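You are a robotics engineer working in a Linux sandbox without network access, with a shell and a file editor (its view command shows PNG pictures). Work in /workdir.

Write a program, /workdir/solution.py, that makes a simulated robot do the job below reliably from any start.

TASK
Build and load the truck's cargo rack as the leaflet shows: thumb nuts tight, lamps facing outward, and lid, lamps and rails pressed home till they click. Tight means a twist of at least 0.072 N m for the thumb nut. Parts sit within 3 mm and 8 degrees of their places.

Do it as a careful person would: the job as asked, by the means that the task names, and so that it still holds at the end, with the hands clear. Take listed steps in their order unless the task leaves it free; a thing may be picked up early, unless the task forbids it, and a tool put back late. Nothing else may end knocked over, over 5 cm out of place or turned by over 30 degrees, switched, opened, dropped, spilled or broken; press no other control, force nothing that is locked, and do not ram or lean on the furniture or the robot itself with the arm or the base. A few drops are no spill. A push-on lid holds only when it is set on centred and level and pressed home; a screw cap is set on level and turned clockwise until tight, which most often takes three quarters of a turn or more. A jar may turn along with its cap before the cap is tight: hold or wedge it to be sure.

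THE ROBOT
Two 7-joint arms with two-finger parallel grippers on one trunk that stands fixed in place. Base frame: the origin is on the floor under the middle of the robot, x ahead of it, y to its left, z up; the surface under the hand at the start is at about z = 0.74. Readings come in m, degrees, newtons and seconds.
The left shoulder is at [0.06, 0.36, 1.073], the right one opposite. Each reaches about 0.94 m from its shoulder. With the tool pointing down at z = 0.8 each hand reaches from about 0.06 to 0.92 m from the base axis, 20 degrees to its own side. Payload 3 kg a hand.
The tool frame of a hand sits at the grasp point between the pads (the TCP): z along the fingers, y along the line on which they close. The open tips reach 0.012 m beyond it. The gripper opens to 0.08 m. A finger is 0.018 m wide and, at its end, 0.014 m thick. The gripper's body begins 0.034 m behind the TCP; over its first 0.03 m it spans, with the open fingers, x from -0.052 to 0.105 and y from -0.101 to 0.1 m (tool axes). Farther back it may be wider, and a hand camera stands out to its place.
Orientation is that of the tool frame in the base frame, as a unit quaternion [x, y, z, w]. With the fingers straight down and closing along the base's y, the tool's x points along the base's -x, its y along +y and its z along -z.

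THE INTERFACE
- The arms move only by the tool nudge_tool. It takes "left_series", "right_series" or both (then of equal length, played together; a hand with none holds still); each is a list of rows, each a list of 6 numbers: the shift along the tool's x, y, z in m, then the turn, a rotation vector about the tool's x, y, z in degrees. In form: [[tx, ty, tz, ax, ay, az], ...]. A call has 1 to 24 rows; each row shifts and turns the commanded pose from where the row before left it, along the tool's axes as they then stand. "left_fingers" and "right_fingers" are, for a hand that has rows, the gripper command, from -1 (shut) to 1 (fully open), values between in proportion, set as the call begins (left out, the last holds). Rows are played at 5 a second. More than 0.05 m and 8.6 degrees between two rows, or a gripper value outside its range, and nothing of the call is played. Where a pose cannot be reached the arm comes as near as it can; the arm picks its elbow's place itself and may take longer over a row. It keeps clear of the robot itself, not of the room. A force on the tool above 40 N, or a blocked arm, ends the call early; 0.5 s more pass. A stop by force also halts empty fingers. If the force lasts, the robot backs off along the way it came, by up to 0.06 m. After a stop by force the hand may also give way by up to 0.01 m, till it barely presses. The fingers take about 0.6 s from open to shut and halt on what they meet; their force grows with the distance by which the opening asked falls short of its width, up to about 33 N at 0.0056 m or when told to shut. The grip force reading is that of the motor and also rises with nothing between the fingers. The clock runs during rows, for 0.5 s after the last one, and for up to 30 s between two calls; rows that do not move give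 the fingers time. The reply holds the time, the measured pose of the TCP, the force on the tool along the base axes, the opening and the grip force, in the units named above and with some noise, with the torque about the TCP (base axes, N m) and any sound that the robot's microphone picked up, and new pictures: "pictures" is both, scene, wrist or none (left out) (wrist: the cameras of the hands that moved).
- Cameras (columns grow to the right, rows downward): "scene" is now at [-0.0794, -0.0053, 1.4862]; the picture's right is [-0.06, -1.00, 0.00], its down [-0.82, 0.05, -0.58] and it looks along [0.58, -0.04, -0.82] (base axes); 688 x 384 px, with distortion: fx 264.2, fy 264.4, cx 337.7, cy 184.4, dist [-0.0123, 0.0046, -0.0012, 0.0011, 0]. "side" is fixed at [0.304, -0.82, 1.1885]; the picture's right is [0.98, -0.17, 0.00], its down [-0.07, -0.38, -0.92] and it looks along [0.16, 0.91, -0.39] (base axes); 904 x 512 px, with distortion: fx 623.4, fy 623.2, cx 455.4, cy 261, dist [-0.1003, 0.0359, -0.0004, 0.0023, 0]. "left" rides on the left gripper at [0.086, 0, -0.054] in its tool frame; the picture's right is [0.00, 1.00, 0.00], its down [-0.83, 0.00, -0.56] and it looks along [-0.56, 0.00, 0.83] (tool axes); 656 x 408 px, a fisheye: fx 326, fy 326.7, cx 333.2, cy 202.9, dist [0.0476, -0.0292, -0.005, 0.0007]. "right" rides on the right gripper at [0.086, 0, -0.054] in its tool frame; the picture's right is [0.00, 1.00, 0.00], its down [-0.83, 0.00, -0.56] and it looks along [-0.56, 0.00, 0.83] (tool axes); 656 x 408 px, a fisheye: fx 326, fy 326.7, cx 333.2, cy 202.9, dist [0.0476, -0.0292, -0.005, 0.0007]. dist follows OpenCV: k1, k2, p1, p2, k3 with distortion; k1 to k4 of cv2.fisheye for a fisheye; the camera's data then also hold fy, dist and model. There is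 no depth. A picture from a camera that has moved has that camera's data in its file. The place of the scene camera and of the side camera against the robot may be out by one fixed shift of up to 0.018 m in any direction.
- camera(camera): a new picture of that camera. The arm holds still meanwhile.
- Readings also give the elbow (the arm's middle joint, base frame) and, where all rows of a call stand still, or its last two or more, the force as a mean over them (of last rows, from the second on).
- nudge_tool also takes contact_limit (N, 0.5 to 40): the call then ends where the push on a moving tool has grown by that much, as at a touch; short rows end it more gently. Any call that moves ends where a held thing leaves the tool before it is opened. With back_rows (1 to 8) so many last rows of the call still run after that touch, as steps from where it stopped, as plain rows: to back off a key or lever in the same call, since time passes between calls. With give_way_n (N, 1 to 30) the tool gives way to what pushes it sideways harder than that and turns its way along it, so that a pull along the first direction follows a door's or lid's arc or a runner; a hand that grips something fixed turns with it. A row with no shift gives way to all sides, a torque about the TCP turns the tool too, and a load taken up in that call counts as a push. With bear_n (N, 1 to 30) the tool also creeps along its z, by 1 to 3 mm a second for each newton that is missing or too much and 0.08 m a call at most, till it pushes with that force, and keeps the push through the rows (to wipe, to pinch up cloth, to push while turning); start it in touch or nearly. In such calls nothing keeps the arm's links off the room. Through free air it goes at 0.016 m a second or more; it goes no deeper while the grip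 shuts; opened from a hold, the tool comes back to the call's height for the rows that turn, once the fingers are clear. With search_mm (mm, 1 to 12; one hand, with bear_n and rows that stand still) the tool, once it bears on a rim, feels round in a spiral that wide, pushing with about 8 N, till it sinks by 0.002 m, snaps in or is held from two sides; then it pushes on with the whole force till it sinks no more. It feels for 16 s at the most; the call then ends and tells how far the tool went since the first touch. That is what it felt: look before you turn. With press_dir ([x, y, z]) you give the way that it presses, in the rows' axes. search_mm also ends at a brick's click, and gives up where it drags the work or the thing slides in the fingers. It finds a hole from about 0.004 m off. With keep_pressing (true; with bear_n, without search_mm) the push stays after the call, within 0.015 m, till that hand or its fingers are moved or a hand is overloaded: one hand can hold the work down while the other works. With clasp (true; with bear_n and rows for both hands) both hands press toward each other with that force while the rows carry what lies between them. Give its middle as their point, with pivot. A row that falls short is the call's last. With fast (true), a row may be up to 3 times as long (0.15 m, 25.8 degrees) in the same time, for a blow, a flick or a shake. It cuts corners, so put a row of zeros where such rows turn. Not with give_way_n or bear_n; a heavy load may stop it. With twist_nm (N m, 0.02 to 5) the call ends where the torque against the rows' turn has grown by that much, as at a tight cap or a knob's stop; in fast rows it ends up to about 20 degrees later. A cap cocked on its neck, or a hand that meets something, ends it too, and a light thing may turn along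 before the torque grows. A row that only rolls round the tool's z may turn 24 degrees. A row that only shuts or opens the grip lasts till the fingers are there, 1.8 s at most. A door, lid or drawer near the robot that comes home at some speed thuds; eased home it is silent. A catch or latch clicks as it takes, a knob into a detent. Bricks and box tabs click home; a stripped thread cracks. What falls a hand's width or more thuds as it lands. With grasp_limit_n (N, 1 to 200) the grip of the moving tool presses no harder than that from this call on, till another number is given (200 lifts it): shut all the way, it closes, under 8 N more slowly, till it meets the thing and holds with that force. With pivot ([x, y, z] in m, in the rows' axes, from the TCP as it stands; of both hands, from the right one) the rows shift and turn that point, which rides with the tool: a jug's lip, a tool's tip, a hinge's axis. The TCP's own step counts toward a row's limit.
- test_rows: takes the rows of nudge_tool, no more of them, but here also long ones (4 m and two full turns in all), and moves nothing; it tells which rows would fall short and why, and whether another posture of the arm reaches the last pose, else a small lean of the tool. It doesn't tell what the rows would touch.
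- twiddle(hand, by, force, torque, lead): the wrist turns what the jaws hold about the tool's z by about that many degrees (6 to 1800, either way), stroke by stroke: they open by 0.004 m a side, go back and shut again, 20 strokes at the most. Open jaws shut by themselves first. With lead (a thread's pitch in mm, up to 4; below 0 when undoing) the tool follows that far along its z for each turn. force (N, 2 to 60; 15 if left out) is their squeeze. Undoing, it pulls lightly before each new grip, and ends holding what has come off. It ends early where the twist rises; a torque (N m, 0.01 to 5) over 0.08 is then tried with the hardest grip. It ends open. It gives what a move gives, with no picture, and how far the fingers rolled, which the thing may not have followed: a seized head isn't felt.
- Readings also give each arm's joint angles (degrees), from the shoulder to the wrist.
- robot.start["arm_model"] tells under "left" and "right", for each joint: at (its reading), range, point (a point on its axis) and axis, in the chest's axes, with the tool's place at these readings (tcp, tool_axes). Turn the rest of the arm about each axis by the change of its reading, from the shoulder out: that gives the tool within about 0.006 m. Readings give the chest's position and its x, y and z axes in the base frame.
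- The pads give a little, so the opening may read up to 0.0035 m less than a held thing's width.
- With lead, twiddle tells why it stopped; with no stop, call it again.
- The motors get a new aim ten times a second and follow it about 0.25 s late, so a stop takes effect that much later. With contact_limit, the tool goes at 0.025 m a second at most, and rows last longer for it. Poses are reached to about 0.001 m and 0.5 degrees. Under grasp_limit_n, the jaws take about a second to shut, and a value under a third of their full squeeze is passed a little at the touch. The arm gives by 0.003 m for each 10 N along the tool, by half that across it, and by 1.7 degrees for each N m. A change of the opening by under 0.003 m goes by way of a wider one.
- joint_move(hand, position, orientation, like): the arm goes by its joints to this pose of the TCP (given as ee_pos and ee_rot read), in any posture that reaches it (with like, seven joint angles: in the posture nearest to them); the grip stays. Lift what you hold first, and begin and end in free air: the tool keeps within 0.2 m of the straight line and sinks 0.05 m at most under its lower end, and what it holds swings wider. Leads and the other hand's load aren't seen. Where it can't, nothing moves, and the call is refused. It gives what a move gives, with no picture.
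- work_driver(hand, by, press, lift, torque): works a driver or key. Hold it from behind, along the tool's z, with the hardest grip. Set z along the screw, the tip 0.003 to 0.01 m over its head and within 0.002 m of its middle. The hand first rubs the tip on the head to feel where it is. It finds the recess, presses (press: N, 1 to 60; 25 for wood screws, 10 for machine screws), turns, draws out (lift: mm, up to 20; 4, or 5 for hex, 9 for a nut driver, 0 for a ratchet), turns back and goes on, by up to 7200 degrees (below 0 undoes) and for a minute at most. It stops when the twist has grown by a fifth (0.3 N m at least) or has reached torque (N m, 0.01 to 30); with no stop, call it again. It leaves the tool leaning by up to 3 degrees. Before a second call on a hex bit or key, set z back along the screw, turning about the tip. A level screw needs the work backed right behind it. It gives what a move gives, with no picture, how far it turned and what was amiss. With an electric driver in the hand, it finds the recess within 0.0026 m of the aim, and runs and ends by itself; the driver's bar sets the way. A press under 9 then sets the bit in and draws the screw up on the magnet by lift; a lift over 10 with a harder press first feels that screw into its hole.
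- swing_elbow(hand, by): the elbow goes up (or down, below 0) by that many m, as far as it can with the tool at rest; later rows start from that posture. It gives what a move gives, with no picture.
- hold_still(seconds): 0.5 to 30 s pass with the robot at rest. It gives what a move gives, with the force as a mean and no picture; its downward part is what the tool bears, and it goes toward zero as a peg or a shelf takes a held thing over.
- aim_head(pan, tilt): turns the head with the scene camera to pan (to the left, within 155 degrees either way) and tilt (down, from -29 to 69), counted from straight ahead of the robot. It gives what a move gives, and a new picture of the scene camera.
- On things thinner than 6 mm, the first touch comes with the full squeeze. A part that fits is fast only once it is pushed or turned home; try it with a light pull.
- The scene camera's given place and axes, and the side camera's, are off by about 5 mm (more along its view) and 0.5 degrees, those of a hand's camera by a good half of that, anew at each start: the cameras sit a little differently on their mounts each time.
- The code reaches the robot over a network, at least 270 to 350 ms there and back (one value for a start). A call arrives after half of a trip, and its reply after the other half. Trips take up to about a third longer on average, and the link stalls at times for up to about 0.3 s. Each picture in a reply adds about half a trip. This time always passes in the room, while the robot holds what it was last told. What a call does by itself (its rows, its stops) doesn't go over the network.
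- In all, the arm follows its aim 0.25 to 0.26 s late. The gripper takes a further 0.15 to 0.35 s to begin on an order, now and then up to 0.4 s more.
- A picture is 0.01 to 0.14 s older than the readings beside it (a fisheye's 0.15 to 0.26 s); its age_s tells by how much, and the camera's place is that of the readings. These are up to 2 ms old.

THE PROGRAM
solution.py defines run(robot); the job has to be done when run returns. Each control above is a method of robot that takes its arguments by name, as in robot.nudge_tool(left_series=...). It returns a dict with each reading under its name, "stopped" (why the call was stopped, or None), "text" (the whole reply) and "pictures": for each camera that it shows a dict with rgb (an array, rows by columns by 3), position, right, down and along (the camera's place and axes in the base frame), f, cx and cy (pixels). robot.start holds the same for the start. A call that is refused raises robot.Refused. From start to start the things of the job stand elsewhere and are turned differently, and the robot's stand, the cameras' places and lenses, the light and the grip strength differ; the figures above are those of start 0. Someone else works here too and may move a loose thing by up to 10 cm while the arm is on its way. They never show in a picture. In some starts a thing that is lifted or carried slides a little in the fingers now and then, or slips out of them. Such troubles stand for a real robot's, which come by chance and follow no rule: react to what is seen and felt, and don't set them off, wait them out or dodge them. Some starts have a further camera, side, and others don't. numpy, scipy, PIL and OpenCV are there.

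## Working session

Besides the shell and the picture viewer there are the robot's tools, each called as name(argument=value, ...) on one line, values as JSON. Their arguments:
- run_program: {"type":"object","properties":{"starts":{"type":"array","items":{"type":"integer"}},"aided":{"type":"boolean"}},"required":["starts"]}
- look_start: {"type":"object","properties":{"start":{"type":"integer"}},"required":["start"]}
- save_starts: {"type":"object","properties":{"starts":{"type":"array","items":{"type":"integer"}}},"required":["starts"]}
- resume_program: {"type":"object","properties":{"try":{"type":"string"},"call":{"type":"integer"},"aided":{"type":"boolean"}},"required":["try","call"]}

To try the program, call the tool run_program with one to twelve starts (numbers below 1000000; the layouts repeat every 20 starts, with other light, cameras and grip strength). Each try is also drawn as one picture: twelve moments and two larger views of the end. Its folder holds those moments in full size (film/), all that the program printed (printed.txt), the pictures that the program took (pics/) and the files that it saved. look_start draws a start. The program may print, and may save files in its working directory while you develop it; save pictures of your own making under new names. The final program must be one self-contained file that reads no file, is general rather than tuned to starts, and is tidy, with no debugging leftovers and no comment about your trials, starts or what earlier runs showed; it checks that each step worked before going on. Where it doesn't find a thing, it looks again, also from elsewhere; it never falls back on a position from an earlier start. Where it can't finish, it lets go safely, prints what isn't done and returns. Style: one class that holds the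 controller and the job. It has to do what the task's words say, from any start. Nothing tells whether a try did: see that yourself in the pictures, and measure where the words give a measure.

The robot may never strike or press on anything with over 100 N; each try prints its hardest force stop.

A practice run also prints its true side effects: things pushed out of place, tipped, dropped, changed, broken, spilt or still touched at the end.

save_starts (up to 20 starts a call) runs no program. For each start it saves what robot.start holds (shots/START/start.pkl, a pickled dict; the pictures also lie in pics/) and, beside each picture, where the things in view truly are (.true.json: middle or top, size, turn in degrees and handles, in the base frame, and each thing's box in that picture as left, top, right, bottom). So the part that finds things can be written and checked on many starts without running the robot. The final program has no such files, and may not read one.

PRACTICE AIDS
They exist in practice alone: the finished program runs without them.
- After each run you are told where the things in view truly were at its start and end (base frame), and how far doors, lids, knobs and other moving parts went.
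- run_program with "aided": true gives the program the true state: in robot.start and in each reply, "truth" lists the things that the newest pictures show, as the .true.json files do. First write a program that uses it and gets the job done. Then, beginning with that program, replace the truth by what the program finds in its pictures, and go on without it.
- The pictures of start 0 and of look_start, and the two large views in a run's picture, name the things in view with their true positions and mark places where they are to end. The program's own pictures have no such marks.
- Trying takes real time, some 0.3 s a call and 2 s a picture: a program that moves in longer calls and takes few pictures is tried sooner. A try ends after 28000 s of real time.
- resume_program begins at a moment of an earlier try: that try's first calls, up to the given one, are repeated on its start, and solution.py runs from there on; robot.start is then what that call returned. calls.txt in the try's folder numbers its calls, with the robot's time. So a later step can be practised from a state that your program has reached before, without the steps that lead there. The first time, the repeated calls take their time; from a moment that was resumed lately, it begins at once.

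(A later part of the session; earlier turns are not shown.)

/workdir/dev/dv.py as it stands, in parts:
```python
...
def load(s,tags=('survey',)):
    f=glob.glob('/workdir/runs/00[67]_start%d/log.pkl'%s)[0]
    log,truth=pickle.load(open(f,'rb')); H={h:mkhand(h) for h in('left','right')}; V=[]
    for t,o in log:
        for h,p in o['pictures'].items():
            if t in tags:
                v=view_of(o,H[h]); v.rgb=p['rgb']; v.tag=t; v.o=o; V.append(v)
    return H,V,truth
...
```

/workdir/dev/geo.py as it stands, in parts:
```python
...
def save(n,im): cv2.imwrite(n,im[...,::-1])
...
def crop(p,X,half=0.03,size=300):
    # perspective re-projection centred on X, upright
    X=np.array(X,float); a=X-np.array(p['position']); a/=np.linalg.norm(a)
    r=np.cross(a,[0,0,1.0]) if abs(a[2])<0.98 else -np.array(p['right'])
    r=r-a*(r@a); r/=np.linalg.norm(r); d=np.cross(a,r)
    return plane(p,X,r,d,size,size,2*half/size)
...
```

```bash
cd /workdir/dev; cat p2.py p3.py
```

```text
# ---------------------------------------------------------------- pictures

def features(colour):
    """Two measures of hue that shadows leave alone, and the brightness."""
    log = np.log(np.maximum(colour, 0.03))
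    return np.stack([log[..., 0] - log[..., 1], log[..., 2] - log[..., 1], log.mean(-1)], -1)


def unlike(seen, expected):
    """From 0 for the same features to 1 for quite different ones."""
    off = (seen - expected) ** 2
    slack = 0.06 + 0.22 * norm(expected[..., :2], axis=-1)
    far = (off[..., 0] + off[..., 1]) / slack ** 2 + off[..., 2] / 0.25 ** 2
    return far / (far + 3)


def table_colour(rgb, hand):
    """The colour that the table has, or would have, at each pixel."""
    small = rgb[::4, ::4]
    hue = features(small)
    wooden = (abs(hue[..., 0] - 0.19) < 0.16) & (abs(hue[..., 1] + 0.3) < 0.2) & (hue[..., 2] > 3.7)
    if wooden.mean() > 0.03:
        hand.wood = np.median(small[wooden], 0)
    hue = features(small / hand.wood)
    wooden = ((norm(hue[..., :2], axis=-1) < 0.08) & (abs(hue[..., 2]) < 0.7)).astype(np.float32)
    light, weight = (cv2.GaussianBlur(a, (0, 0), 9) for a in (wooden * hue[..., 2], wooden))
    return np.exp(cv2.resize(light / (weight + 0.02), rgb.shape[1::-1]))[..., None] * hand.wood


def view_of(reply, hand):
    """A hand camera's picture in multiples of the table's colour, with the tool's pose."""
    picture = reply['pictures'][hand.name]
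    tool = frame(reply[hand.name + '_ee_pos'])
    axes = np.array([picture[k] for k in ('right', 'down', 'along')]).T
    tool[:3, :3] = Rotation.from_matrix(axes).as_matrix() @ MOUNT[:3, :3].T
    rgb = cv2.GaussianBlur(picture['rgb'].astype(np.float32) + 4, (0, 0), 0.7)
    return Bag(hand=hand, tool=tool, image=rgb / table_colour(rgb, hand), dist=picture['dist'],
               focal=np.array([picture['f'], picture['fy']]), centre=np.array([picture['cx'], picture['cy']]),
               shadow=1 - 0.45 * np.exp(-((tool[2, 3] - 0.78) / 0.13) ** 2),
               fingers=[Bag(kind=None, model=model, pose=np.eye(4), hand=hand)
                        for model in hand_models(reply[hand.name + '_gripper_width'])])


def eye_pose(view):
    return view.tool @ view.hand.camera.pose


def seen_pose(view, thing):
    """A thing's pose in the camera's frame. The pose of a held thing counts from the tool."""
    return inv(view.hand.camera.pose if thing.hand is view.hand else eye_pose(view)) @ thing.pose


def pixels(view, points):
    r = np.hypot(points[..., 0], points[..., 1]) + 1e-12
    t = np.arctan2(r, points[..., 2])
    bend = np.polyval([*view.dist[::-1], 1], t * t)
    return points[..., :2] * (t * bend / r)[..., None] * view.focal + view.centre


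def in_picture(view, uv, rim=4):
    rows, columns = view.image.shape[:2]
    return ((uv > rim) & (uv < [columns - rim, rows - rim])).all(-1) & (norm(uv - view.centre, axis=-1) < 330)


def sample(image, uv):
    uv = uv.astype(np.float32)
    return cv2.remap(image, uv[..., 0], uv[..., 1], cv2.INTER_LINEAR, borderMode=cv2.BORDER_REPLICATE)


def cast(model, eye, rays):
    """The first face that each unit ray from the eye meets, and how far off (infinite for none)."""
    face, depth = np.zeros(len(rays), int), np.full(len(rays), np.inf)
    front = np.flatnonzero(((eye - model.tris[:, 0]) * model.normals).sum(1) > 1e-6)
    tris = model.tris[front] - eye
    corners = unit(tris)
    middle = unit(corners.sum(1))
    cone = (corners * middle[:, None]).sum(2).min(1) - 1e-6
    t, r = np.nonzero(middle.astype(np.float32) @ rays.T.astype(np.float32) > cone[:, None].astype(np.float32))
    weights = np.einsum('nij,ni->nj', inv(tris)[t], rays[r])
    inside = weights.min(1) > -1e-9
    t, r, far = t[inside], r[inside], 1 / weights[inside].sum(1)
    order = np.argsort(-far)
    face[r[order]], depth[r[order]] = front[t[order]], far[order]
    return face, depth


def trace(view, things, rays, behind=None):
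    """The colour and the distance of what each ray of the camera should meet. Brass may gleam."""
    colour, depth = np.ones((len(rays), 3), np.float32), np.full(len(rays), np.inf)
    if behind:
        colour, depth = behind[0].copy(), behind[1].copy()
    up = eye_pose(view)[2, :3]
    for thing in things:
        pose, model = seen_pose(view, thing), thing.model
        middle = apply(pose, model.middle)
        near = np.flatnonzero((rays @ middle) ** 2 > middle @ middle - model.radius ** 2)
        if len(near):
            face, far = cast(model, inv(pose)[:3, 3], rays[near] @ pose[:3, :3])
            first = far < depth[near]
            face, near = face[first], near[first]
            shade = 0.72 + 0.28 * np.maximum(model.normals[face] @ (up @ pose[:3, :3]), -0.3)
            if thing.kind and (thing.hand or thing.place is not None):
                shade[model.paint[face] != BLACK] *= view.shadow
            shiny = model.paint[face] == BRASS
            if shiny.any():
                light = sample(view.image, pixels(view, rays[None, near[shiny]]))[0].mean(1) / COLOURS[BRASS].mean()
                shade[shiny] = np.clip(light, shade[shiny], 2.3)
            colour[near], depth[near] = COLOURS[model.paint[face]] * shade[:, None], far[first]
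    return colour, depth


def outline(model, eye, step):
    """Points along a model's contours and creases, and the directions of these lines."""
    a, b, left, right = model.edges.transpose(1, 0, 2)
    front = [((eye - a) * normal).sum(1) > 0 for normal in (left, right)]
    use = np.flatnonzero((front[0] != front[1]) | (front[0] & model.crease))
    along = unit(a - b)[use]
    run = np.cumsum(norm(a - b, axis=1)[use])
    marks = np.arange(step / 2, run[-1], max(step, run[-1] / 1500))
    k = np.searchsorted(run, marks)
    return b[use][k] + along[k] * (run[k] - marks)[:, None], along[k]


def find_edges(image, uv, normal, change, reach):
    """How far along each normal the expected change of colour lies, and how strong it is."""
    s = np.arange(-reach - 1.5, reach + 1.51, 0.5)
    line = (sample(image, uv[:, None] + s[None, :, None] * normal[:, None]) * unit(change)[:, None]).sum(2)
    slope = line[:, 2:] - line[:, :-2]
    s, before, here, after = s[2:-2], slope[:, :-2], slope[:, 1:-1], slope[:, 2:]
    merit = np.where((here >= before) & (here > after), here, 0) * np.exp(-(s / reach) ** 2)
    k = np.arange(len(uv)), merit.argmax(1)
    fine = np.clip(0.25 * (before[k] - after[k]) / (before[k] - 2 * here[k] + after[k] - 1e-9), -0.25, 0.25)
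    return s[k[1]] + fine, np.where(merit[k] > 0, here[k], 0)


def match(view, thing, scene, reach):
    """Compares a thing's edges with a picture: their shifts, and how poses would change them."""
    pose = seen_pose(view, thing)
    pixel = 1 / view.focal[0]
    points, along = outline(thing.model, inv(pose)[:3, 3], 2.5 * pixel * norm(apply(pose, thing.model.middle)))
    seen = apply(pose, points)
    across = np.cross(unit(seen), along @ pose[:3, :3].T)
    keep = in_picture(view, pixels(view, seen)) & (norm(across, axis=1) > 0.25)
    points, seen, across = points[keep], seen[keep], unit(across[keep])
    rays = np.concatenate([unit(unit(seen) + k * pixel * across) for k in (-0.8, 0, 0.8)])
    others = [t for t in [*view.fingers, *scene] if t is not thing]
    colour, depth = trace(view, [thing, *others], rays)
    colour, depth = colour.reshape(3, -1, 3), depth.reshape(3, -1)
    change = colour[2] - colour[0]
    keep = (depth[1] > norm(seen, axis=1) - 0.8 * MM) & (norm(change, axis=1) > 0.1)
    if keep.sum() < 4:
        return None
    points, seen, across, change = points[keep], seen[keep], across[keep], change[keep]
    uv = pixels(view, seen)
    motion = np.stack([pixels(view, seen + 1e-5 * axis) - uv for axis in np.eye(3)], 1) / 1e-5
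    tangent = np.einsum('ni,nij->nj', np.cross(across, unit(seen)), motion)
    normal = unit(tangent[:, ::-1] * [1, -1])
    normal *= np.sign(np.einsum('ni,nij,nj->n', across, motion, normal))[:, None]
    shift, strength = find_edges(view.image, uv, normal, change, reach)
    slope = np.einsum('nij,nj->ni', motion, normal)
    own = slope @ pose[:3, :3]
    contrast = norm(change, axis=1)
    worth = np.minimum(contrast / 0.5, 1)
    found = np.minimum(strength / (0.04 + 0.12 * contrast), 1) ** 2 / (1 + (shift / (0.4 * reach)) ** 2)
    return Bag(shift=shift, worth=worth, weight=worth * found,
               by_thing=np.c_[own, np.cross(points, own)], by_camera=-np.c_[slope, np.cross(seen, slope)])


def fit(pairs, free, scene, reaches):
    """Moves the free things and cameras, each within its spread, till the edges of all pairs
    (view, thing) agree with the pictures. Returns the share of the edges that were found."""
    starts = [item.pose for item, _ in free]
    stiff = 1 / np.concatenate([limits for _, limits in free]) ** 2
    for reach in reaches:
        matrix = np.diag(stiff)
        pull = -stiff * np.concatenate([untwist(inv(s) @ item.pose) for s, (item, _) in zip(starts, free)])
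        found, sought = 0, 1e-6
        for view, thing in pairs:
            m = match(view, thing, scene, reach)
            if m:
                slopes = np.hstack([m.by_thing * (item is thing) + m.by_camera * (item is view.hand.camera)
                                    for item, _ in free])
                matrix += slopes.T @ (slopes * m.weight[:, None])
                pull += slopes.T @ (m.weight * m.shift)
                found, sought = found + m.weight.sum(), sought + m.worth.sum()
        for (item, _), step in zip(free, np.linalg.solve(matrix, pull).reshape(-1, 6)):
            item.pose = item.pose @ twist(step)
    return found / sought


# ---------------------------------------------------------------- finding things

CELL = 0.003
TABLE = np.moveaxis(np.mgrid[0.2:0.93:CELL, -0.54:0.72:CELL, 0:1][..., 0], 0, -1)


def cells_of(points):
    index = np.rint((points - TABLE[0, 0])[:, :2] / CELL).astype(int)
    return tuple(np.clip(index, 0, np.array(TABLE.shape[:2]) - 1).T)


def among(things):
    """The cells that lie well inside the outline round these things, and so are sure to be on the table."""
    points = np.concatenate([apply(thing.pose, thing.model.corners) for thing in things])
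    hull = cv2.convexHull(np.stack(cells_of(points)[::-1], 1).astype(np.int32))
    return ndimage.binary_erosion(cv2.fillConvexPoly(np.zeros(TABLE.shape[:2], np.uint8), hull, 1), iterations=7)


def new_thing(kind, pose):
    """A part in a hand has that hand; one that is mounted has its step and its place on the deck."""
    return Bag(kind=kind, model=kind.model, pose=pose, score=0, hand=None, step=None, place=None,
               examined=False, doubtful=False, steady=True, rolled=0)


def middle_of(thing):
    return apply(thing.pose, thing.model.middle)


def best_first(things):
    return sorted(things, key=lambda thing: -thing.score)


def best_views(views, thing, count):
    """The nearest views that show a thing well inside the picture and clear of the fingers."""
    def distance(view):
        middle = apply(seen_pose(view, thing), thing.model.middle)
        uv = pixels(view, middle)
        plain = in_picture(view, uv, 25) and (uv[1] < 265 or abs(uv[0] - view.centre[0]) < 80)
        return norm(middle) + (0 if plain else 1)
    return [view for view in sorted(views, key=distance)[:count] if distance(view) < 1]


def patch(view, thing, scene, room=1.0):
    """What a picture shows round a thing, and what the rest of the scene would show there."""
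    middle = apply(seen_pose(view, thing), thing.model.middle)
    half = (room * thing.model.radius + 5 * MM) / norm(middle)
    marks = np.linspace(-half, half, int(np.clip(2 * half * view.focal[0], 16, 40 + 500 * thing.model.radius)))
    right = unit(np.cross([0, 1, 0], middle))
    rays = unit(unit(middle) + marks[:, None] * right + marks[:, None, None] * np.cross(unit(middle), right))
    uv = pixels(view, rays)
    blur = max(0.6, 0.9 / ((marks[1] - marks[0]) * view.focal[0]))
    rest = trace(view, [t for t in [*view.fingers, *scene] if t is not thing], rays.reshape(-1, 3))
    seen = features(sample(view.image, uv))

    def misfit(colour):
        return unlike(seen, features(cv2.GaussianBlur(colour.reshape(rays.shape), (0, 0), blur)))

    return Bag(view=view, rays=rays, rest=rest, misfit=misfit, without=misfit(rest[0]), valid=in_picture(view, uv))


def merit(patches, thing):
    """How much better the pictures are explained with a thing than without it, up to 1."""
    gain, stake = 0, 1e-6
    for p in patches:
        colour, depth = trace(p.view, [thing], p.rays.reshape(-1, 3), p.rest)
        near = cv2.dilate((depth < p.rest[1]).reshape(p.valid.shape).astype(np.uint8), np.ones((7, 7))) * p.valid
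        with_it = p.misfit(colour)
        gain += ((p.without - with_it) * near).sum()
        stake += ((np.maximum(p.without, with_it) + 0.05) * near).sum()
    return gain / stake


def over_table(view, cells, steep=0.6):
    """Which cells over the table a picture shows, their rays, their distances and their features."""
    eye = eye_pose(view)
    seen = apply(inv(eye), cells)
    far, uv = norm(seen, axis=-1), pixels(view, seen)
    shown = in_picture(view, uv) & (eye[2, 3] - cells[..., 2] > steep * far)
    column, row = np.rint(uv[shown]).astype(int).T
    return shown, unit(seen[shown]), far[shown], features(view.image[row, column])


def evidence(views, scene, paints, cells):
    """For each cell, how much better one of the paints explains the pictures than the scene does."""
    total, count = np.zeros((2, *cells.shape[:2]), np.float32)
    wanted = features(0.95 * np.array([[PAINTS[paint]] for paint in paints]))
    for view in views:
        shown, rays, far, seen = over_table(view, cells)
        colour, depth = trace(view, [*view.fingers, *scene], rays)
        free = depth > far - 5 * MM
        off = unlike(seen, wanted).min(0)
        total[shown] += (unlike(seen, features(colour)) - off) * (1 - off) * free
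        count[shown] += free
    return total / (count + 0.3)


def peaks(field, length, width):
    """Cells and headings where an oblong of that size stands out from all four of its sides, best first."""
    radius = np.hypot(length, width) / 2
    marks = np.arange(-int(radius / CELL) - 5, int(radius / CELL) + 6) * CELL
    yaws = np.arange(0, 180, min(30, 6 * MM / radius / DEG))
    scores = []
    for yaw in yaws * DEG:
        u = marks[:, None] * np.cos(yaw) + marks * np.sin(yaw)
        v = marks * np.cos(yaw) - marks[:, None] * np.sin(yaw)
        within = abs(u) < length / 2, abs(v) < width / 2
        shapes = [within[0] & within[1]]
        shapes += [within[1] & (abs(s * u - length / 2 - 9 * MM) < 4 * MM) for s in (-1, 1)]
        shapes += [within[0] & (abs(s * v - width / 2 - 9 * MM) < 4 * MM) for s in (-1, 1)]
        inside, *sides = (cv2.filter2D(field, -1, (k / k.sum()).astype(np.float32)) for k in shapes)
        scores.append(np.minimum(2 * inside, inside - np.max(sides, 0)))
    score, turn = np.max(scores, 0), np.argmax(scores, 0)
    cells = zip(*np.nonzero((score == ndimage.maximum_filter(score, 9)) & (score > 0.03)))
    return [(cell, yaws[turn[cell]]) for cell in sorted(cells, key=lambda cell: -score[cell])]


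def settle(thing, starts, views, scene, limits, reach):
    """Fits a thing from several poses and keeps the best. Returns how well it agrees, up to 1."""
    thing.pose = starts[0]
    if not views:
        return 0
    middles = [apply(seen_pose(views[0], t), t.model.middle) for t in [thing, *scene]]
    scene = [t for t, middle in zip(scene, middles[1:])
             if norm(middle - middles[0]) < t.model.radius + thing.model.radius + 0.05]
    patches = [patch(view, thing, scene) for view in views]
    for reaches, keep in (((reach, reach, 0.6 * reach), 3), ((0.6 * reach, 3, 2, 2), 1)):
        results = []
        for start in starts:
            thing.pose = start
            share = fit([(view, thing) for view in views], [(thing, limits)], scene, reaches)
            results.append(((share + merit(patches, thing)) / 2, thing.pose))
        scores, starts = zip(*sorted(results, key=lambda result: -result[0])[:keep])
    thing.pose = starts[0]
    return scores[0]


def discover(kind, tries, views, scene, ground, rest, limits):
    """Things of a kind that rest on the ground in that way and that the scene doesn't hold yet, best first."""
    size = np.ptp(apply(rest, kind.model.corners), axis=0)
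    turns = np.arange(0, 360 if tilt(rest) else kind.period or 1, 45 if kind.model.radius < 0.04 else 180)
    found = []
    field = evidence(views, scene, kind.paints, ground + [0, 0, 0.7 * size[2]])
    for cell, yaw in [peak for peak in peaks(field, *size[:2]) if np.isfinite(ground[peak[0]][2])][:tries]:
        starts = [frame(ground[cell], yaw + turn) @ rest for turn in turns]
        thing = new_thing(kind, starts[0])
        seen = best_views(views, thing, 4)
        thing.score = settle(thing, starts, seen, scene + found, limits, 6 + 40 * kind.model.radius)
        thing.score *= min(len(seen) / 2, 1)
        if thing.score > 0.2:
            found.append(thing)
    return best_first(found)


def sunk(model, pose, ground):
    """How deep a model would be in the ground."""
    corners = apply(pose, model.corners)
    return np.nan_to_num(ground[cells_of(corners)][:, 2] - corners[:, 2]).max()


def credible(parts, ground):
    """Marks parts down as they reach into the ground or hang over it."""
    for part in parts:
        part.score -= np.interp(sunk(part.model, part.pose, ground) / MM, (-5, -1.5, 1.5, 8), (0.05, 0, 0, 0.3))
    return parts


def fillings(model, volume, corner):
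    """Poses, any way up, in which a model best fills the likely cells of a volume; best first."""
    points = skin(model)
    turns = Rotation.random(3000, 0).as_matrix()
    offsets = (points[::len(points) // 120] - model.middle) @ turns.transpose(0, 2, 1) / CELL
    blurred = ndimage.gaussian_filter(volume, np.median(np.ptp(points, axis=0)) / 4 / CELL)
    centres = np.tile(np.unravel_index(blurred.argmax(), volume.shape), (len(turns), 1)).astype(float)
    for step in (3, 2, 2, 1, 1, 0.5):
        trials = centres + step * np.r_[np.zeros((1, 3)), np.eye(3), -np.eye(3)][:, None]
        filled = ndimage.map_coordinates(volume, (trials[:, :, None] + offsets).T, order=1).mean(0)
        order = np.argsort(-filled.max(1))[:max(len(turns) // 2, 400)]
        centres, turns, offsets = trials[filled.argmax(1)[order], order], turns[order], offsets[order]
    return [twist(np.r_[corner + centre * CELL, Rotation.from_matrix(turn).as_rotvec()]) @ frame(-model.middle)
            for centre, turn in zip(centres, turns)]


def tumbled(kind, point, views, scene, ground):
    """The likeliest pose of a part that leans on other things near a point, found by a narrowing random search."""
    model, half = kind.model, 16 + int(kind.model.radius / CELL)
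    corner = np.r_[point[:2] - half * CELL, np.nanmin(ground[..., 2]) - 2 * CELL]
    cells = corner + np.moveaxis(np.mgrid[:2 * half, :2 * half, :24], 0, -1) * CELL
    volume = evidence(views, scene, kind.paints, cells.reshape(2 * half, -1, 3)).ravel()
    volume[ground[cells_of(cells.reshape(-1, 3))][:, 2] > cells[..., 2].ravel() + CELL / 2] = -0.3
    poses = fillings(model, volume.reshape(cells.shape[:3]), corner)
    centre = frame(np.average(model.tris.sum(1) / 4, 0, np.linalg.det(model.tris)))
    thing, chance = new_thing(kind, poses[0]), np.random.default_rng(0)
    patches = [patch(view, thing, scene, 1.4) for view in views]

    def fittest(poses):
        fitness = []
        for thing.pose in poses:
            fitness.append(merit(patches, thing) - 30 * max(sunk(model, thing.pose, ground), 0))
        return [poses[k] for k in np.argsort(fitness)[:-21:-1]]

    def varied(pose, steps):
        return [pose @ centre @ twist(step) @ inv(centre) for step in steps]

    poses = fittest(poses)
    for turn in (15, 10, 6):
        poses = fittest(sum((varied(pose, chance.normal(size=(10, 6)) * spread(2, turn)) for pose in poses), poses))
    settle(thing, poses, views, scene, spread(4, 12), 7)
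    flips = np.pad(Rotation.create_group('O').as_rotvec(), ((0, 0), (3, 0)))
    thing.score = settle(thing, varied(thing.pose, flips), views, scene, spread(4, 12), 7)
    return thing


def table_top(views, table):
    """The cells of the table, with no height where they lie off it; which are bare; and points on the leaflets."""
    cells = TABLE + [0, 0, table]
    white, wood, count = np.zeros((3, *TABLE.shape[:2]))
    for view in views:
        shown, rays, far, hue = over_table(view, cells, 0.5)
        free = trace(view, view.fingers, rays)[1] > far
        white[shown] += free & (hue[:, 1] - hue[:, 0] > 0.15) & (hue[:, 2] > -0.05)
        wood[shown] += free & (norm(hue[:, :2], axis=1) < 0.12)
        count[shown] += free
    bare = ndimage.binary_opening(wood > 0.6 * count, iterations=2)
    near = ndimage.binary_fill_holes(ndimage.maximum_filter(bare, 37))
    cells[~ndimage.minimum_filter(near, 35), 2] = np.nan
    return cells, bare, leaflets(white > 0.7 * count, wood > 0.6 * count, table)


def leaflets(white, wood, table):
    """Points on the leaflets, which lean back from a line where white meets the wood."""
    foot = (np.roll(white, -2, 0) & np.roll(wood, 2, 0)).astype(np.uint8)
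    lines = cv2.HoughLinesP(foot, 1, DEG, 25, minLineLength=int(0.12 / CELL), maxLineGap=int(0.06 / CELL))
    points = [np.zeros((0, 3))]
    for line in [] if lines is None else lines[:, 0]:
        a, b = sorted((TABLE[line[1], line[0]], TABLE[line[3], line[2]]), key=lambda end: end[1])
        along = unit(b - a)
        if along[1] > 0.6:
            slope = np.cross(along, [0, 0, 0.5]) + [0, 0, 0.87]
            s, t = np.meshgrid(np.arange(-0.01, norm(b - a) + 0.015, 0.01), np.arange(0, 0.33, 0.01))
            points.append(a + [0, 0, table] + s.reshape(-1, 1) * along + t.reshape(-1, 1) * slope)
    return np.unique(np.round(np.concatenate(points) / 0.006), axis=0) * 0.006
```

```bash
cd /workdir; ls runs/029_start93/pics | tr '\n' ' '; echo; cat runs/029_start93/pics/$(ls runs/029_start93/pics | grep json | tail -1); echo; wc -l runs/029_start93/calls.txt; sed -n 1,12p runs/029_start93/calls.txt | cut -c1-200; cat dev/lg.py dev/c4.py dev/wrap.py dev/which.py dev/sm.py
```

```text
000_left.json 000_left.png 000_right.json 000_right.png 000_scene.json 000_scene.png 000_side.json 000_side.png 001_left.json 001_left.png 001_right.json 001_right.png 002_left.json 002_left.png 002_right.json 002_right.png 004_left.json 004_left.png 004_right.json 004_right.png 005_left.json 005_left.png 005_right.json 005_right.png 007_left.json 007_left.png 007_right.json 007_right.png 008_left.json 008_left.png 008_right.json 008_right.png 014_left.json 014_left.png 015_left.json 015_left.png 020_left.json 020_left.png 027_left.json 027_left.png 031_left.json 031_left.png 032_left.json 032_left.png 037_left.json 037_left.png 044_left.json 044_left.png 048_left.json 048_left.png 050_left.json 050_left.png 054_left.json 054_left.png 061_left.json 061_left.png 123_right.json 123_right.png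 128_left.json 128_left.png 129_left.json 129_left.png 132_left.json 132_left.png 138_left.json 138_left.png 194_left.json 194_left.png 197_left.json 197_left.png 199_left.json 199_left.png 202_left.json 202_left.png 207_left.json 207_left.png 211_left.json 211_left.png 212_left.json 212_left.png 215_left.json 215_left.png 221_left.json 221_left.png 224_left.json 224_left.png 225_left.json 225_left.png 228_left.json 228_left.png 234_left.json 234_left.png 238_right.json 238_right.png 239_right.json 239_right.png 242_right.json 242_right.png 248_right.json 248_right.png 251_right.json 251_right.png 252_right.json 252_right.png 256_right.json 256_right.png 262_right.json 262_right.png 266_right.json 266_right.png 267_right.json 267_right.png 270_right.json 270_right.png 275_right.json 275_right.png 279_right.json 279_right.png 280_right.json 280_right.png 283_right.json 283_right.png 288_right.json 288_right.png 291_right.json 291_right.png 292_right.json 292_right.png 296_right.json 296_right.png 301_right.json 301_right.png 304_right.json 304_right.png 305_right.json 305_right.png 309_right.json 309_right.png 315_right.json 315_right.png 318_right.json 318_right.png 319_right.json 319_right.png 322_right.json 322_right.png 328_right.json 328_right.png 332_right.json 332_right.png 333_right.json 333_right.png 336_right.json 336_right.png 342_right.json 342_right.png 346_left.json 346_left.png 347_left.json 347_left.png 350_left.json 350_left.png 355_left.json 355_left.png 361_right.json 361_right.png 362_right.json 362_right.png 365_right.json 365_right.png 370_right.json 370_right.png 373_right.json 373_right.png 374_right.json 374_right.png 377_right.json 377_right.png 384_right.json 384_right.png 385_right.json 385_right.png 386_right.json 386_right.png 387_right.json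 387_right.png 
{"position": [0.6426, -0.033, 0.9191], "right": [-0.2143, -0.9767, 0.0005], "down": [-0.8103, 0.1781, 0.5583], "along": [-0.5454, 0.1193, -0.8297], "f": 326.0, "cx": 333.2, "cy": 202.9, "fy": 326.7, "dist": [0.0476, -0.0292, -0.005, 0.0007], "model": "fisheye", "age_s": 0.24}
338 runs/029_start93/calls.txt
1 3.0 s nudge_tool
2 6.2 s nudge_tool
3 10.2 s nudge_tool
4 13.8 s nudge_tool
5 17.0 s nudge_tool
6 20.2 s nudge_tool
7 53.6 s nudge_tool
8 53.9 s test_rows
9 54.3 s test_rows
10 57.1 s nudge_tool
11 59.2 s nudge_tool
12 64.9 s nudge_tool
"""read dev logs back into views and scenes"""
from dv import *
from rd import readlog
def tl(o,h):
    p=frame(o[h+'_ee_pos']); p[:3,:3]=Rotation.from_quat(o[h+'_ee_rot']).as_matrix(); return p
class Log:
    def __init__(s,run):
        s.L=readlog(glob.glob('/workdir/runs/%s/log.pkl'%run)[0]); s.by={l[0]:l for l in s.L}
        s.H={h:mkhand(h) for h in('left','right')}
        for h in s.H: s.H[h].camera.pose=s.L[-1][4]['mounts'][h]
    def view(s,n,h=None):
        o=s.by[n][3]; h=h or list(o['pictures'])[0]
        p=o['pictures'][h]; p={**p,'rgb':cv2.imdecode(p['rgb'],1)}
        v=view_of({**o,'pictures':{h:p}},s.H[h]); v.rgb=p['rgb']; v.o=o; v.n=n; return v
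    def scene(s,n):
        n=min(k for k in s.by if k>=n)
        K=ALL
        return [Bag(kind=K[k],model=K[k].model,pose=p,hand=s.H.get(h),place=(pl+[None])[0],step=(pl+[None,None])[1],examined=False,score=0) for k,p,h,*pl in s.by[n][4]['scene']]
    def pics(s): return [l[0] for l in s.L if l[3]['pictures']]
from exl import *
def render(v,t,scene,half=0.034,size=230):
    C=eye_pose(v); o=apply(seen_pose(v,t),t.model.middle); a=unit(o); r=unit(np.cross(a,C[2,:3])); d=np.cross(a,r)
    s=(np.arange(size)-size/2+.5)*2*half/size; rays=unit(o+s[None,:,None]*r+s[:,None,None]*d)
    real=sample(v.image,pixels(v,rays)); col=trace(v,[t,*scene],rays.reshape(-1,3))[0].reshape(real.shape)
    return [np.clip(x*[150,130,105],0,255).astype(np.uint8) for x in (real,col)]
if __name__=='__main__':
  ims=[]
  for n,ri in [('020_start78_204',0),('020_start67_347',1),('020_start78_233',2),('021_start82_300',2)]:
    job,sort,c=case(n); V=c['views']
    p=discover(sort,3,V,job.scene,job.ground(),sort.rests[ri],spread(5,(8,8,12)))[0]
    sh=fit([(v,p) for v in V],[(p,spread(1,1))],job.scene,(2,)); print(n,p.score,sh,p.pose[2])
    for v in V: ims+=render(v,p,job.scene)
  save('/tmp/a.png',sheet(ims,6))


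# ======== dev wrapper
import pickle, time, traceback, os
LOG = []; LINES = []; JOB = [None]; T0 = time.time()
def fmt(a):
    if isinstance(a, (float, np.floating)): return '%.4g' % a
    if isinstance(a, np.ndarray): return '[' + ' '.join('%.3g' % x if abs(x) > 0.095 or x == 0 else '%.2f' % x for x in a.ravel()) + ']'
    return str(a)
def note(*a):
    LINES.append('      ## ' + ' '.join(fmt(x) for x in a)); open('trace.txt', 'a').write(LINES[-1] + '\n')
def state():
    j = JOB[0]
    return dict(mounts={h.name: h.camera.pose for h in j.hands}, table=j.table,
                scene=[(t.kind.name, t.pose, t.hand.name if t.hand else None, t.place, t.step) for t in j.scene])
class Spy:
    def __init__(s, robot): s.r = robot; s.start = robot.start; s.Refused = robot.Refused; s.n = 0; s.f = open('log.pkl', 'wb')
    def __getattr__(s, name):
        def call(**kw):
            st = state(); s.n += 1
            o = getattr(s.r, name)(**kw)
            hs = [h for h in ('left', 'right') if h + '_series' in kw or kw.get('hand') == h]; h = hs[0] if hs else 'left'
            known = set(s.start) | {'stopped', 'left_mean force', 'right_mean force'}
            extra = [l.replace('the force on the tool changed by as much as was asked; the commanded pose now lies on the row\'s line, as far along as the tool got', 'CONTACT') for l in o['text'].split('\n') if l.split(':')[0] not in known and 'joints allow' not in l]
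            opt = {k: (len(v) if 'series' in k else np.round(v, 2).tolist() if not isinstance(v, (str, bool)) else v) for k, v in kw.items() if v is not False and not (k == 'pictures' and v == 'none')}
            line = '%d t%.0f/%.0f %s %s' % (s.n, o.get('time', 0), time.time() - T0, name[:5], ' '.join('%s=%s' % (k.replace('_series', '').replace('left_', '').replace('right_', '')[:7], v) for k, v in opt.items()))
            if h + '_ee_pos' in o:
                line += ' -> %s F%s M%s w%.1f q3,7=%s' % (np.round(np.array(o[h + '_ee_pos']) * 1000, 1).tolist(), o.get(h + '_mean force', o[h + '_ft_force']), o[h + '_moment'], o[h + '_gripper_width'] * 1000, [round(o[h + '_joint angles'][k]) for k in (2, 6)])
            open('trace.txt', 'a').write(line.replace(', ', ',') + (' | ' + ' | '.join(extra) if extra else '') + '\n')
            pics = {c: {**p, 'rgb': cv2.imencode('.png', p['rgb'])[1]} for c, p in o['pictures'].items()}
            pickle.dump((s.n, name, kw, {**o, 'pictures': pics}, st), s.f); s.f.flush()
            return o
        return call
def run(robot):
    spy = Spy(robot); job = JOB[0] = RackBuilder(spy)
    try:
        DEV(job, robot)
    except Exception:
        print(traceback.format_exc()[-700:])
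    pickle.dump((spy.n + 1, 'end', {}, {'pictures': {}}, state()), spy.f); spy.f.close()
def WHICH(robot):
    T = {0: (0.6218, 0.6374), 1: (0.6686, 0.4539), 2: (0.5021, 0.4587), 3: (0.5247, 0.4838), 4: (0.5999, 0.5411), 5: (0.4812, 0.652), 6: (0.6142, 0.5371), 7: (0.5973, 0.6482), 8: (0.5936, 0.5829), 9: (0.482, 0.4765), 10: (0.4961, 0.6318), 11: (0.5716, 0.4386), 12: (0.5514, 0.5325), 13: (0.6477, 0.5582), 14: (0.4813, 0.4671), 15: (0.6219, 0.5444), 16: (0.5461, 0.5283), 17: (0.6388, 0.4744), 18: (0.6081, 0.5462), 19: (0.478, 0.5588)}
    return min(T, key=lambda s: abs(T[s][0] - robot.start["left_ee_pos"][0]) + abs(T[s][1] - robot.start["right_ee_pos"][0]))
"""one line per part from trace.txt;  sm.py [-q] RUN...   (-q: only lines with something unusual)"""
import sys,re,glob
def nums(s): return [float(x) for x in re.findall(r'-?\d+\.?\d*(?:e-?\d+)?',s)]
def v(a,idx): return ','.join('%.1f'%a[i] for i in idx)
Q='-q' in sys.argv
for f in [f for run in sys.argv[1:] if run[0]!='-' for f in sorted(glob.glob('/workdir/runs/%s/trace.txt'%run))]:
    out=['== '+f.split('/')[-2]]; n=0; sb=0; fin=[]
    for l in open(f):
        l=l.strip()
        if not l.startswith('##'):
            n=int(l.split()[0])
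            for w in ('thud','pop','crack'):
                if 'heard' in l and w in l.split('heard')[1]: out[-1]+=' '+w.upper()
            continue
        k,*r=l[3:].split(' ',1); r=r[0] if r else ''; a=nums(r)
        if k=='PART':
            m=re.match(r'(.*) (left|right) (\S+)',r); out.append('%3d %-6s %s c%.0f'%(n+1,m[1].split()[-1][:6] if 'can' not in m[1] else m[1][:5],m[2][0],float(m[3]))+(' TILT%.0f'%a[-3] if a[-3]>1 else '')+(' lean%.0f>%.0f'%(a[-2],a[-1]) if abs(a[-2])+abs(a[-1])>1 else ''))
        elif k=='look': out[-1]+=' L%.2f'%a[0]+('(%s)'%v(a,(1,2,6)) if max(abs(a[1]),abs(a[2]),abs(a[6])/3)>2 else '')
        elif k=='grip': out[-1]+=' G%.1f'%a[0]+('(%s)'%v(a,(1,2,3)) if max(map(abs,a[1:4]))>2 else '')
        elif k=='deck': out[-1]+=' D%.2f'%a[0]+('(%s)'%v(a,(1,2,6)) if max(abs(a[1]),abs(a[2]),abs(a[6])*2)>2 else '')
        elif k=='held': out[-1]+=' H%.2f'%a[0]+(' SLID%.2f(%s)'%(a[7],v(a,(8,9,10))) if a[7]>a[0]+0.05 else '')
        elif k=='at':
            s=' @%s%s'%(v(a,(0,1,2)),'*'*int(a[6]))
            if not out[-1].endswith(s): out[-1]+=s
        elif k=='check':
            if ' C0' in out[-1][-30:] or ' C-' in out[-1][-30:] or fin or out[-1].count(' D')>=3 and 'rail' in out[-1] and ' C' in out[-1]: fin.append('%s %.2f'%(r.split(']')[1].split()[-1][:4],a[0]))
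            else: out[-1]+=' C%.2f'%a[0]+('(%s)'%v(a,(1,2,3,6)) if max(abs(a[1]),abs(a[2]),abs(a[3]),abs(a[6])/2)>2 else '')
        elif k=='screwed': out[-1]+=' S'+r
        elif k=='SETBACK':
            out[-1]+=' !!%d %s'%(n,r[:60]); sb+=1
            if sb>50: break
        elif k in('known','found','sweep'): pass
        elif k in('guess','examine'): out.append('      %d %s %s'%(n,k.upper(),r))
        else: out[-1]+=' %s:%s'%(k.upper(),r[:100])
    if Q: out=[o for i,o in enumerate(out) if i==0 or re.search('!!|SLID|POP|THUD|CRACK|GUESS|EXAMINE|TILT|PRESS| c[2-9]\\d|[LHCD]0\\.[012]',o) or o.count(' H')>1]
    print('\n'.join(out)+('\n   final: '+', '.join(fin) if fin else ''))
```

```bash
cd /workdir; python3 - <<'E'
from PIL import Image
d='runs/029_start93/pics/'
names=['279_right','280_right','283_right','288_right','296_right','301_right']
W,H=420,320
im=Image.new('RGB',(W*3*1,H*2))
for i,n in enumerate(names):
    p=Image.open(d+n+'.png').convert('RGB').crop((193,90,473,303)).resize((W,H),Image.LANCZOS)
    im.paste(p,((i%3)*W,(i//3)*H))
im.save('/tmp/a.png')
E
```

```text
(no output)
```

View /tmp/a.png

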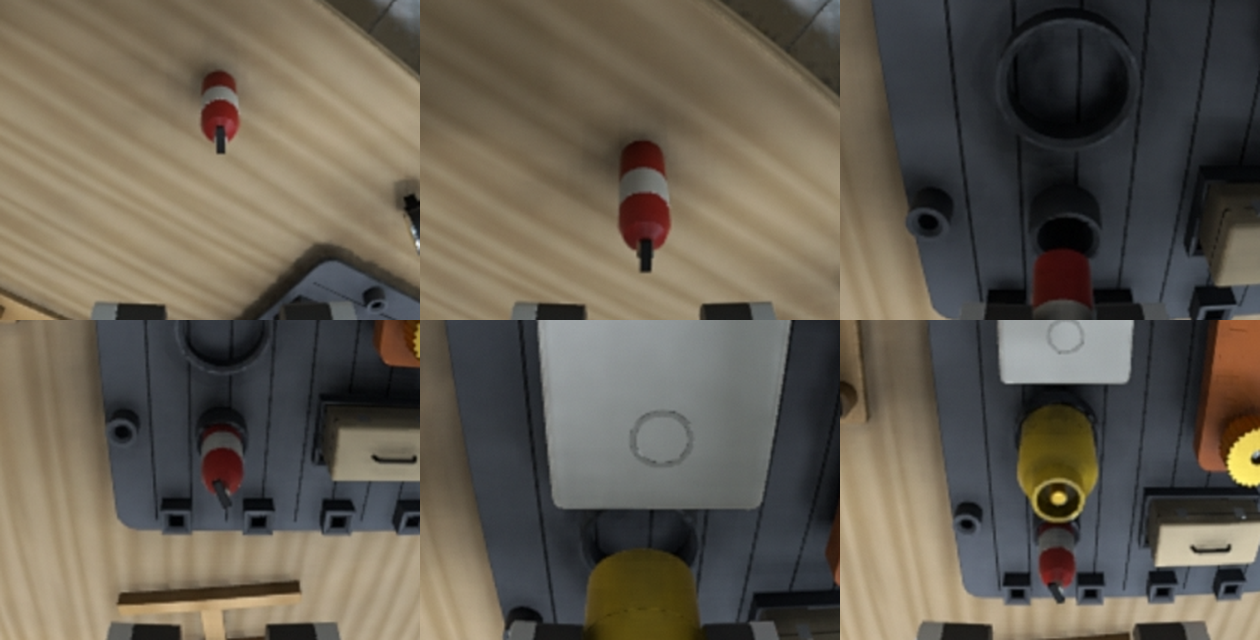

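```bash
cd /workdir; python3 - <<'E'
from PIL import Image
import json,numpy as np
d='runs/029_start93/pics/'
p=Image.open(d+'283_right.png').convert('RGB').crop((233,230,433,408)).resize((1000,890),Image.LANCZOS); p.save('/tmp/a.png')
for n in ['279_right','280_right','283_right','288_right','291_right']:
    j=json.load(open(d+n+'.json')); print(n,j['position'],np.degrees(np.arctan2(j['right'][1],j['right'][0])).round(1))
E
sed -n 235,262p runs/029_start93/calls.txt; grep -n "extinguisher" -A22 runs/021_start81/trace.txt | grep -A24 "PART extinguisher" | cut -c1-220
```

```text
279_right [0.3715, -0.2754, 0.9226] 123.3
280_right [0.3723, -0.2786, 0.8694] 124.6
283_right [0.594, -0.0316, 0.8601] 179.9
288_right [0.5933, -0.0303, 0.9205] -179.7
291_right [0.6194, -0.3883, 0.9192] 113.0
235 665.1 s nudge_tool
236 669.8 s nudge_tool
237 671.4 s nudge_tool
238 676.0 s nudge_tool
239 678.0 s nudge_tool
240 681.5 s nudge_tool
241 683.5 s nudge_tool
242 685.1 s nudge_tool
243 687.1 s nudge_tool
244 688.9 s test_rows
245 689.2 s test_rows
246 693.1 s nudge_tool
247 695.1 s nudge_tool
248 700.0 s nudge_tool
249 701.6 s nudge_tool
250 706.7 s nudge_tool
251 709.0 s nudge_tool
252 712.4 s nudge_tool
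253 714.4 s nudge_tool
254 716.0 s nudge_tool
255 718.1 s nudge_tool
256 720.3 s test_rows
257 720.6 s test_rows
258 724.0 s nudge_tool
259 726.1 s nudge_tool
260 730.9 s nudge_tool
261 732.5 s nudge_tool
262 737.8 s nudge_tool
411:      ## PART extinguisher right 1.817 [0.581 -0.179 0.74] [0.00 0.00 0.146]
412-256 t775/1175 nudge right=17 fast=True picture=wrist fingers=-0.4 -> [582.1,-178.0,865.0] F[0.18,-0.22,0.14] M[-0.01,-0.01,0.02] w23.4 q3,7=[24,-122]
413-      ## look 0.4713 [0.174 0.753 -0.00 -0.00 0.00 0.322]
414-257 t778/1178 nudge right=5 picture=wrist -> [581.1,-178.6,814.6] F[-0.19,-0.05,-0.15] M[-0.01,-0.01,0.0] w23.4 q3,7=[21,-119]
415:      ## check 0.4587 [-0.142 0.19 0.128 0.08 0.09 -1.84] extinguisher
416-258 t782/1180 nudge right=18 contact=3 -> [581.9,-179.0,771.8] F[-0.8,-0.7,-0.4] M[0.01,-0.02,0.0] w23.4 q3,7=[18,-116]
417-259 t784/1181 nudge right=2 fingers=-1.0 -> [581.8,-179.1,771.7] F[-0.15,-0.22,-0.12] M[0.03,-0.02,-0.02] w12.7 q3,7=[18,-116]
418-      ## grip -1.1 [-1.24 0.02 0.846 -0.139 -0.08 0.09]
419-260 t789/1188 nudge right=21 fast=True picture=wrist -> [415.8,-75.4,811.8] F[0.15,-0.1,-0.12] M[-0.02,-0.02,0.02] w12.7 q3,7=[13,19]
420-      ## deck 0.5241 [-0.108 0.07 -0.01 0.00 -0.00 -0.04]
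421-      ## held 0.4677 [-0.711 0.06 0.06 0.02 -0.191 0.475] 0.4681 [-0.911 0.04 0.198]
422-261 t792/1192 nudge right=2 -> [415.0,-76.3,801.2] F[-1.1,-0.2,0.2] M[-0.01,-0.01,0.01] w12.7 q3,7=[13,19]
423-262 t795/1195 nudge right=13 bear_n=6 give_wa=1 press_d=[-0.0,-0.0,1.0] -> [415.5,-76.2,785.6] F[0.16,0.09,2.71] M[-0.03,-0.03,-0.01] w12.7 q3,7=[11,20]
424-      ## at [-0.772 0.162 0.322 0.09 -0.161 -0.08] 0
425-      ## at [-0.772 0.162 0.322 0.09 -0.161 -0.08] 0
426-263 t798/1198 nudge right=6 bear_n=1.5 give_wa=1 press_d=[0.0,0.0,1.0] -> [415.3,-76.3,785.7] F[0.7,0.07,1.91] M[0.0,-0.02,-0.02] w12.7 q3,7=[11,20]
427-      ## at [-0.548 0.169 0.222 0.04 0.06 0.03] 0
428-264 t799/1199 nudge right=2 fingers=-0.57 -> [415.3,-76.3,785.7] F[0.1,0.1,0.12] M[0.0,0.0,0.02] w16.8 q3,7=[11,20]
429-265 t801/1202 nudge right=6 picture=wrist -> [416.0,-77.1,865.5] F[0.14,-0.23,0.3] M[-0.01,-0.02,0.02] w16.8 q3,7=[17,13]
430-      ## deck 0.5657 [0.07 -0.02 -0.04 0.01 -0.00 0.05]
431:      ## check 0.4854 [-0.02 -0.125 -0.668 -0.168 -0.14 -1.51] extinguisher
432-266 t0/1204 test_ right=4 | every row is in reach
433-267 t0/1204 test_ right=10 | every row is in reach
434-      ## PART gas bottle right 0.6723 [0.399 -0.229 0.74] [0.00 0.00 0.15]
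435-268 t806/1206 nudge right=8 picture=wrist fingers=-0.12 -> [397.0,-227.8,865.7] F[-0.17,-0.48,-0.15] M[-0.01,0.02,-0.02] w35.1 q3,7=[10,-40]
```

View /tmp/a.png

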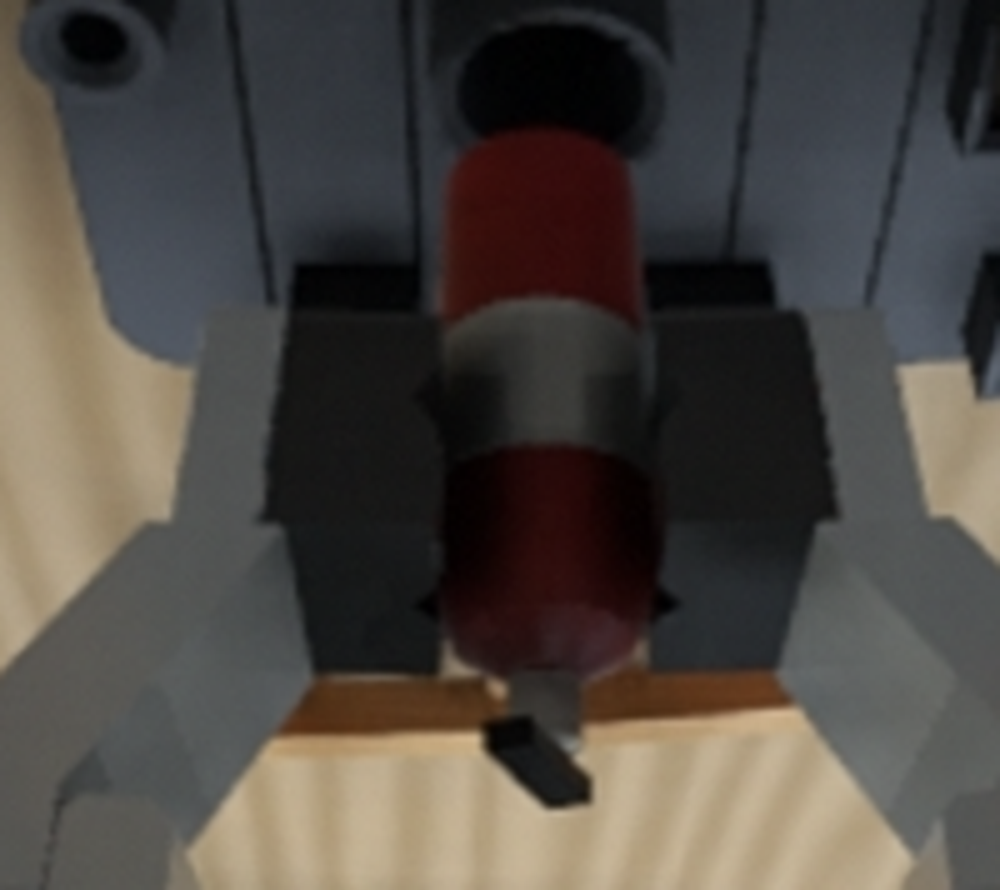

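```bash
cd /workdir; python3 - <<'E'
from PIL import Image, ImageDraw
import glob
for part,rng in enumerate([range(91,96),range(96,101)]):
    im=Image.new('RGB',(520*3,300*5))
    for r,s in enumerate(rng):
        fs=sorted(f for f in glob.glob('runs/029_start%d/pics/*.png'%s))[-3:]
        for c,f in enumerate(fs):
            p=Image.open(f).convert('RGB').crop((68,30,588,330))
            ImageDraw.Draw(p).text((4,4),'%d %s'%(s,f.split('/')[-1]),fill='yellow')
            im.paste(p,(c*520,r*300))
    im.save('/tmp/end%d.png'%part)
E
```

```text
(no output)
```

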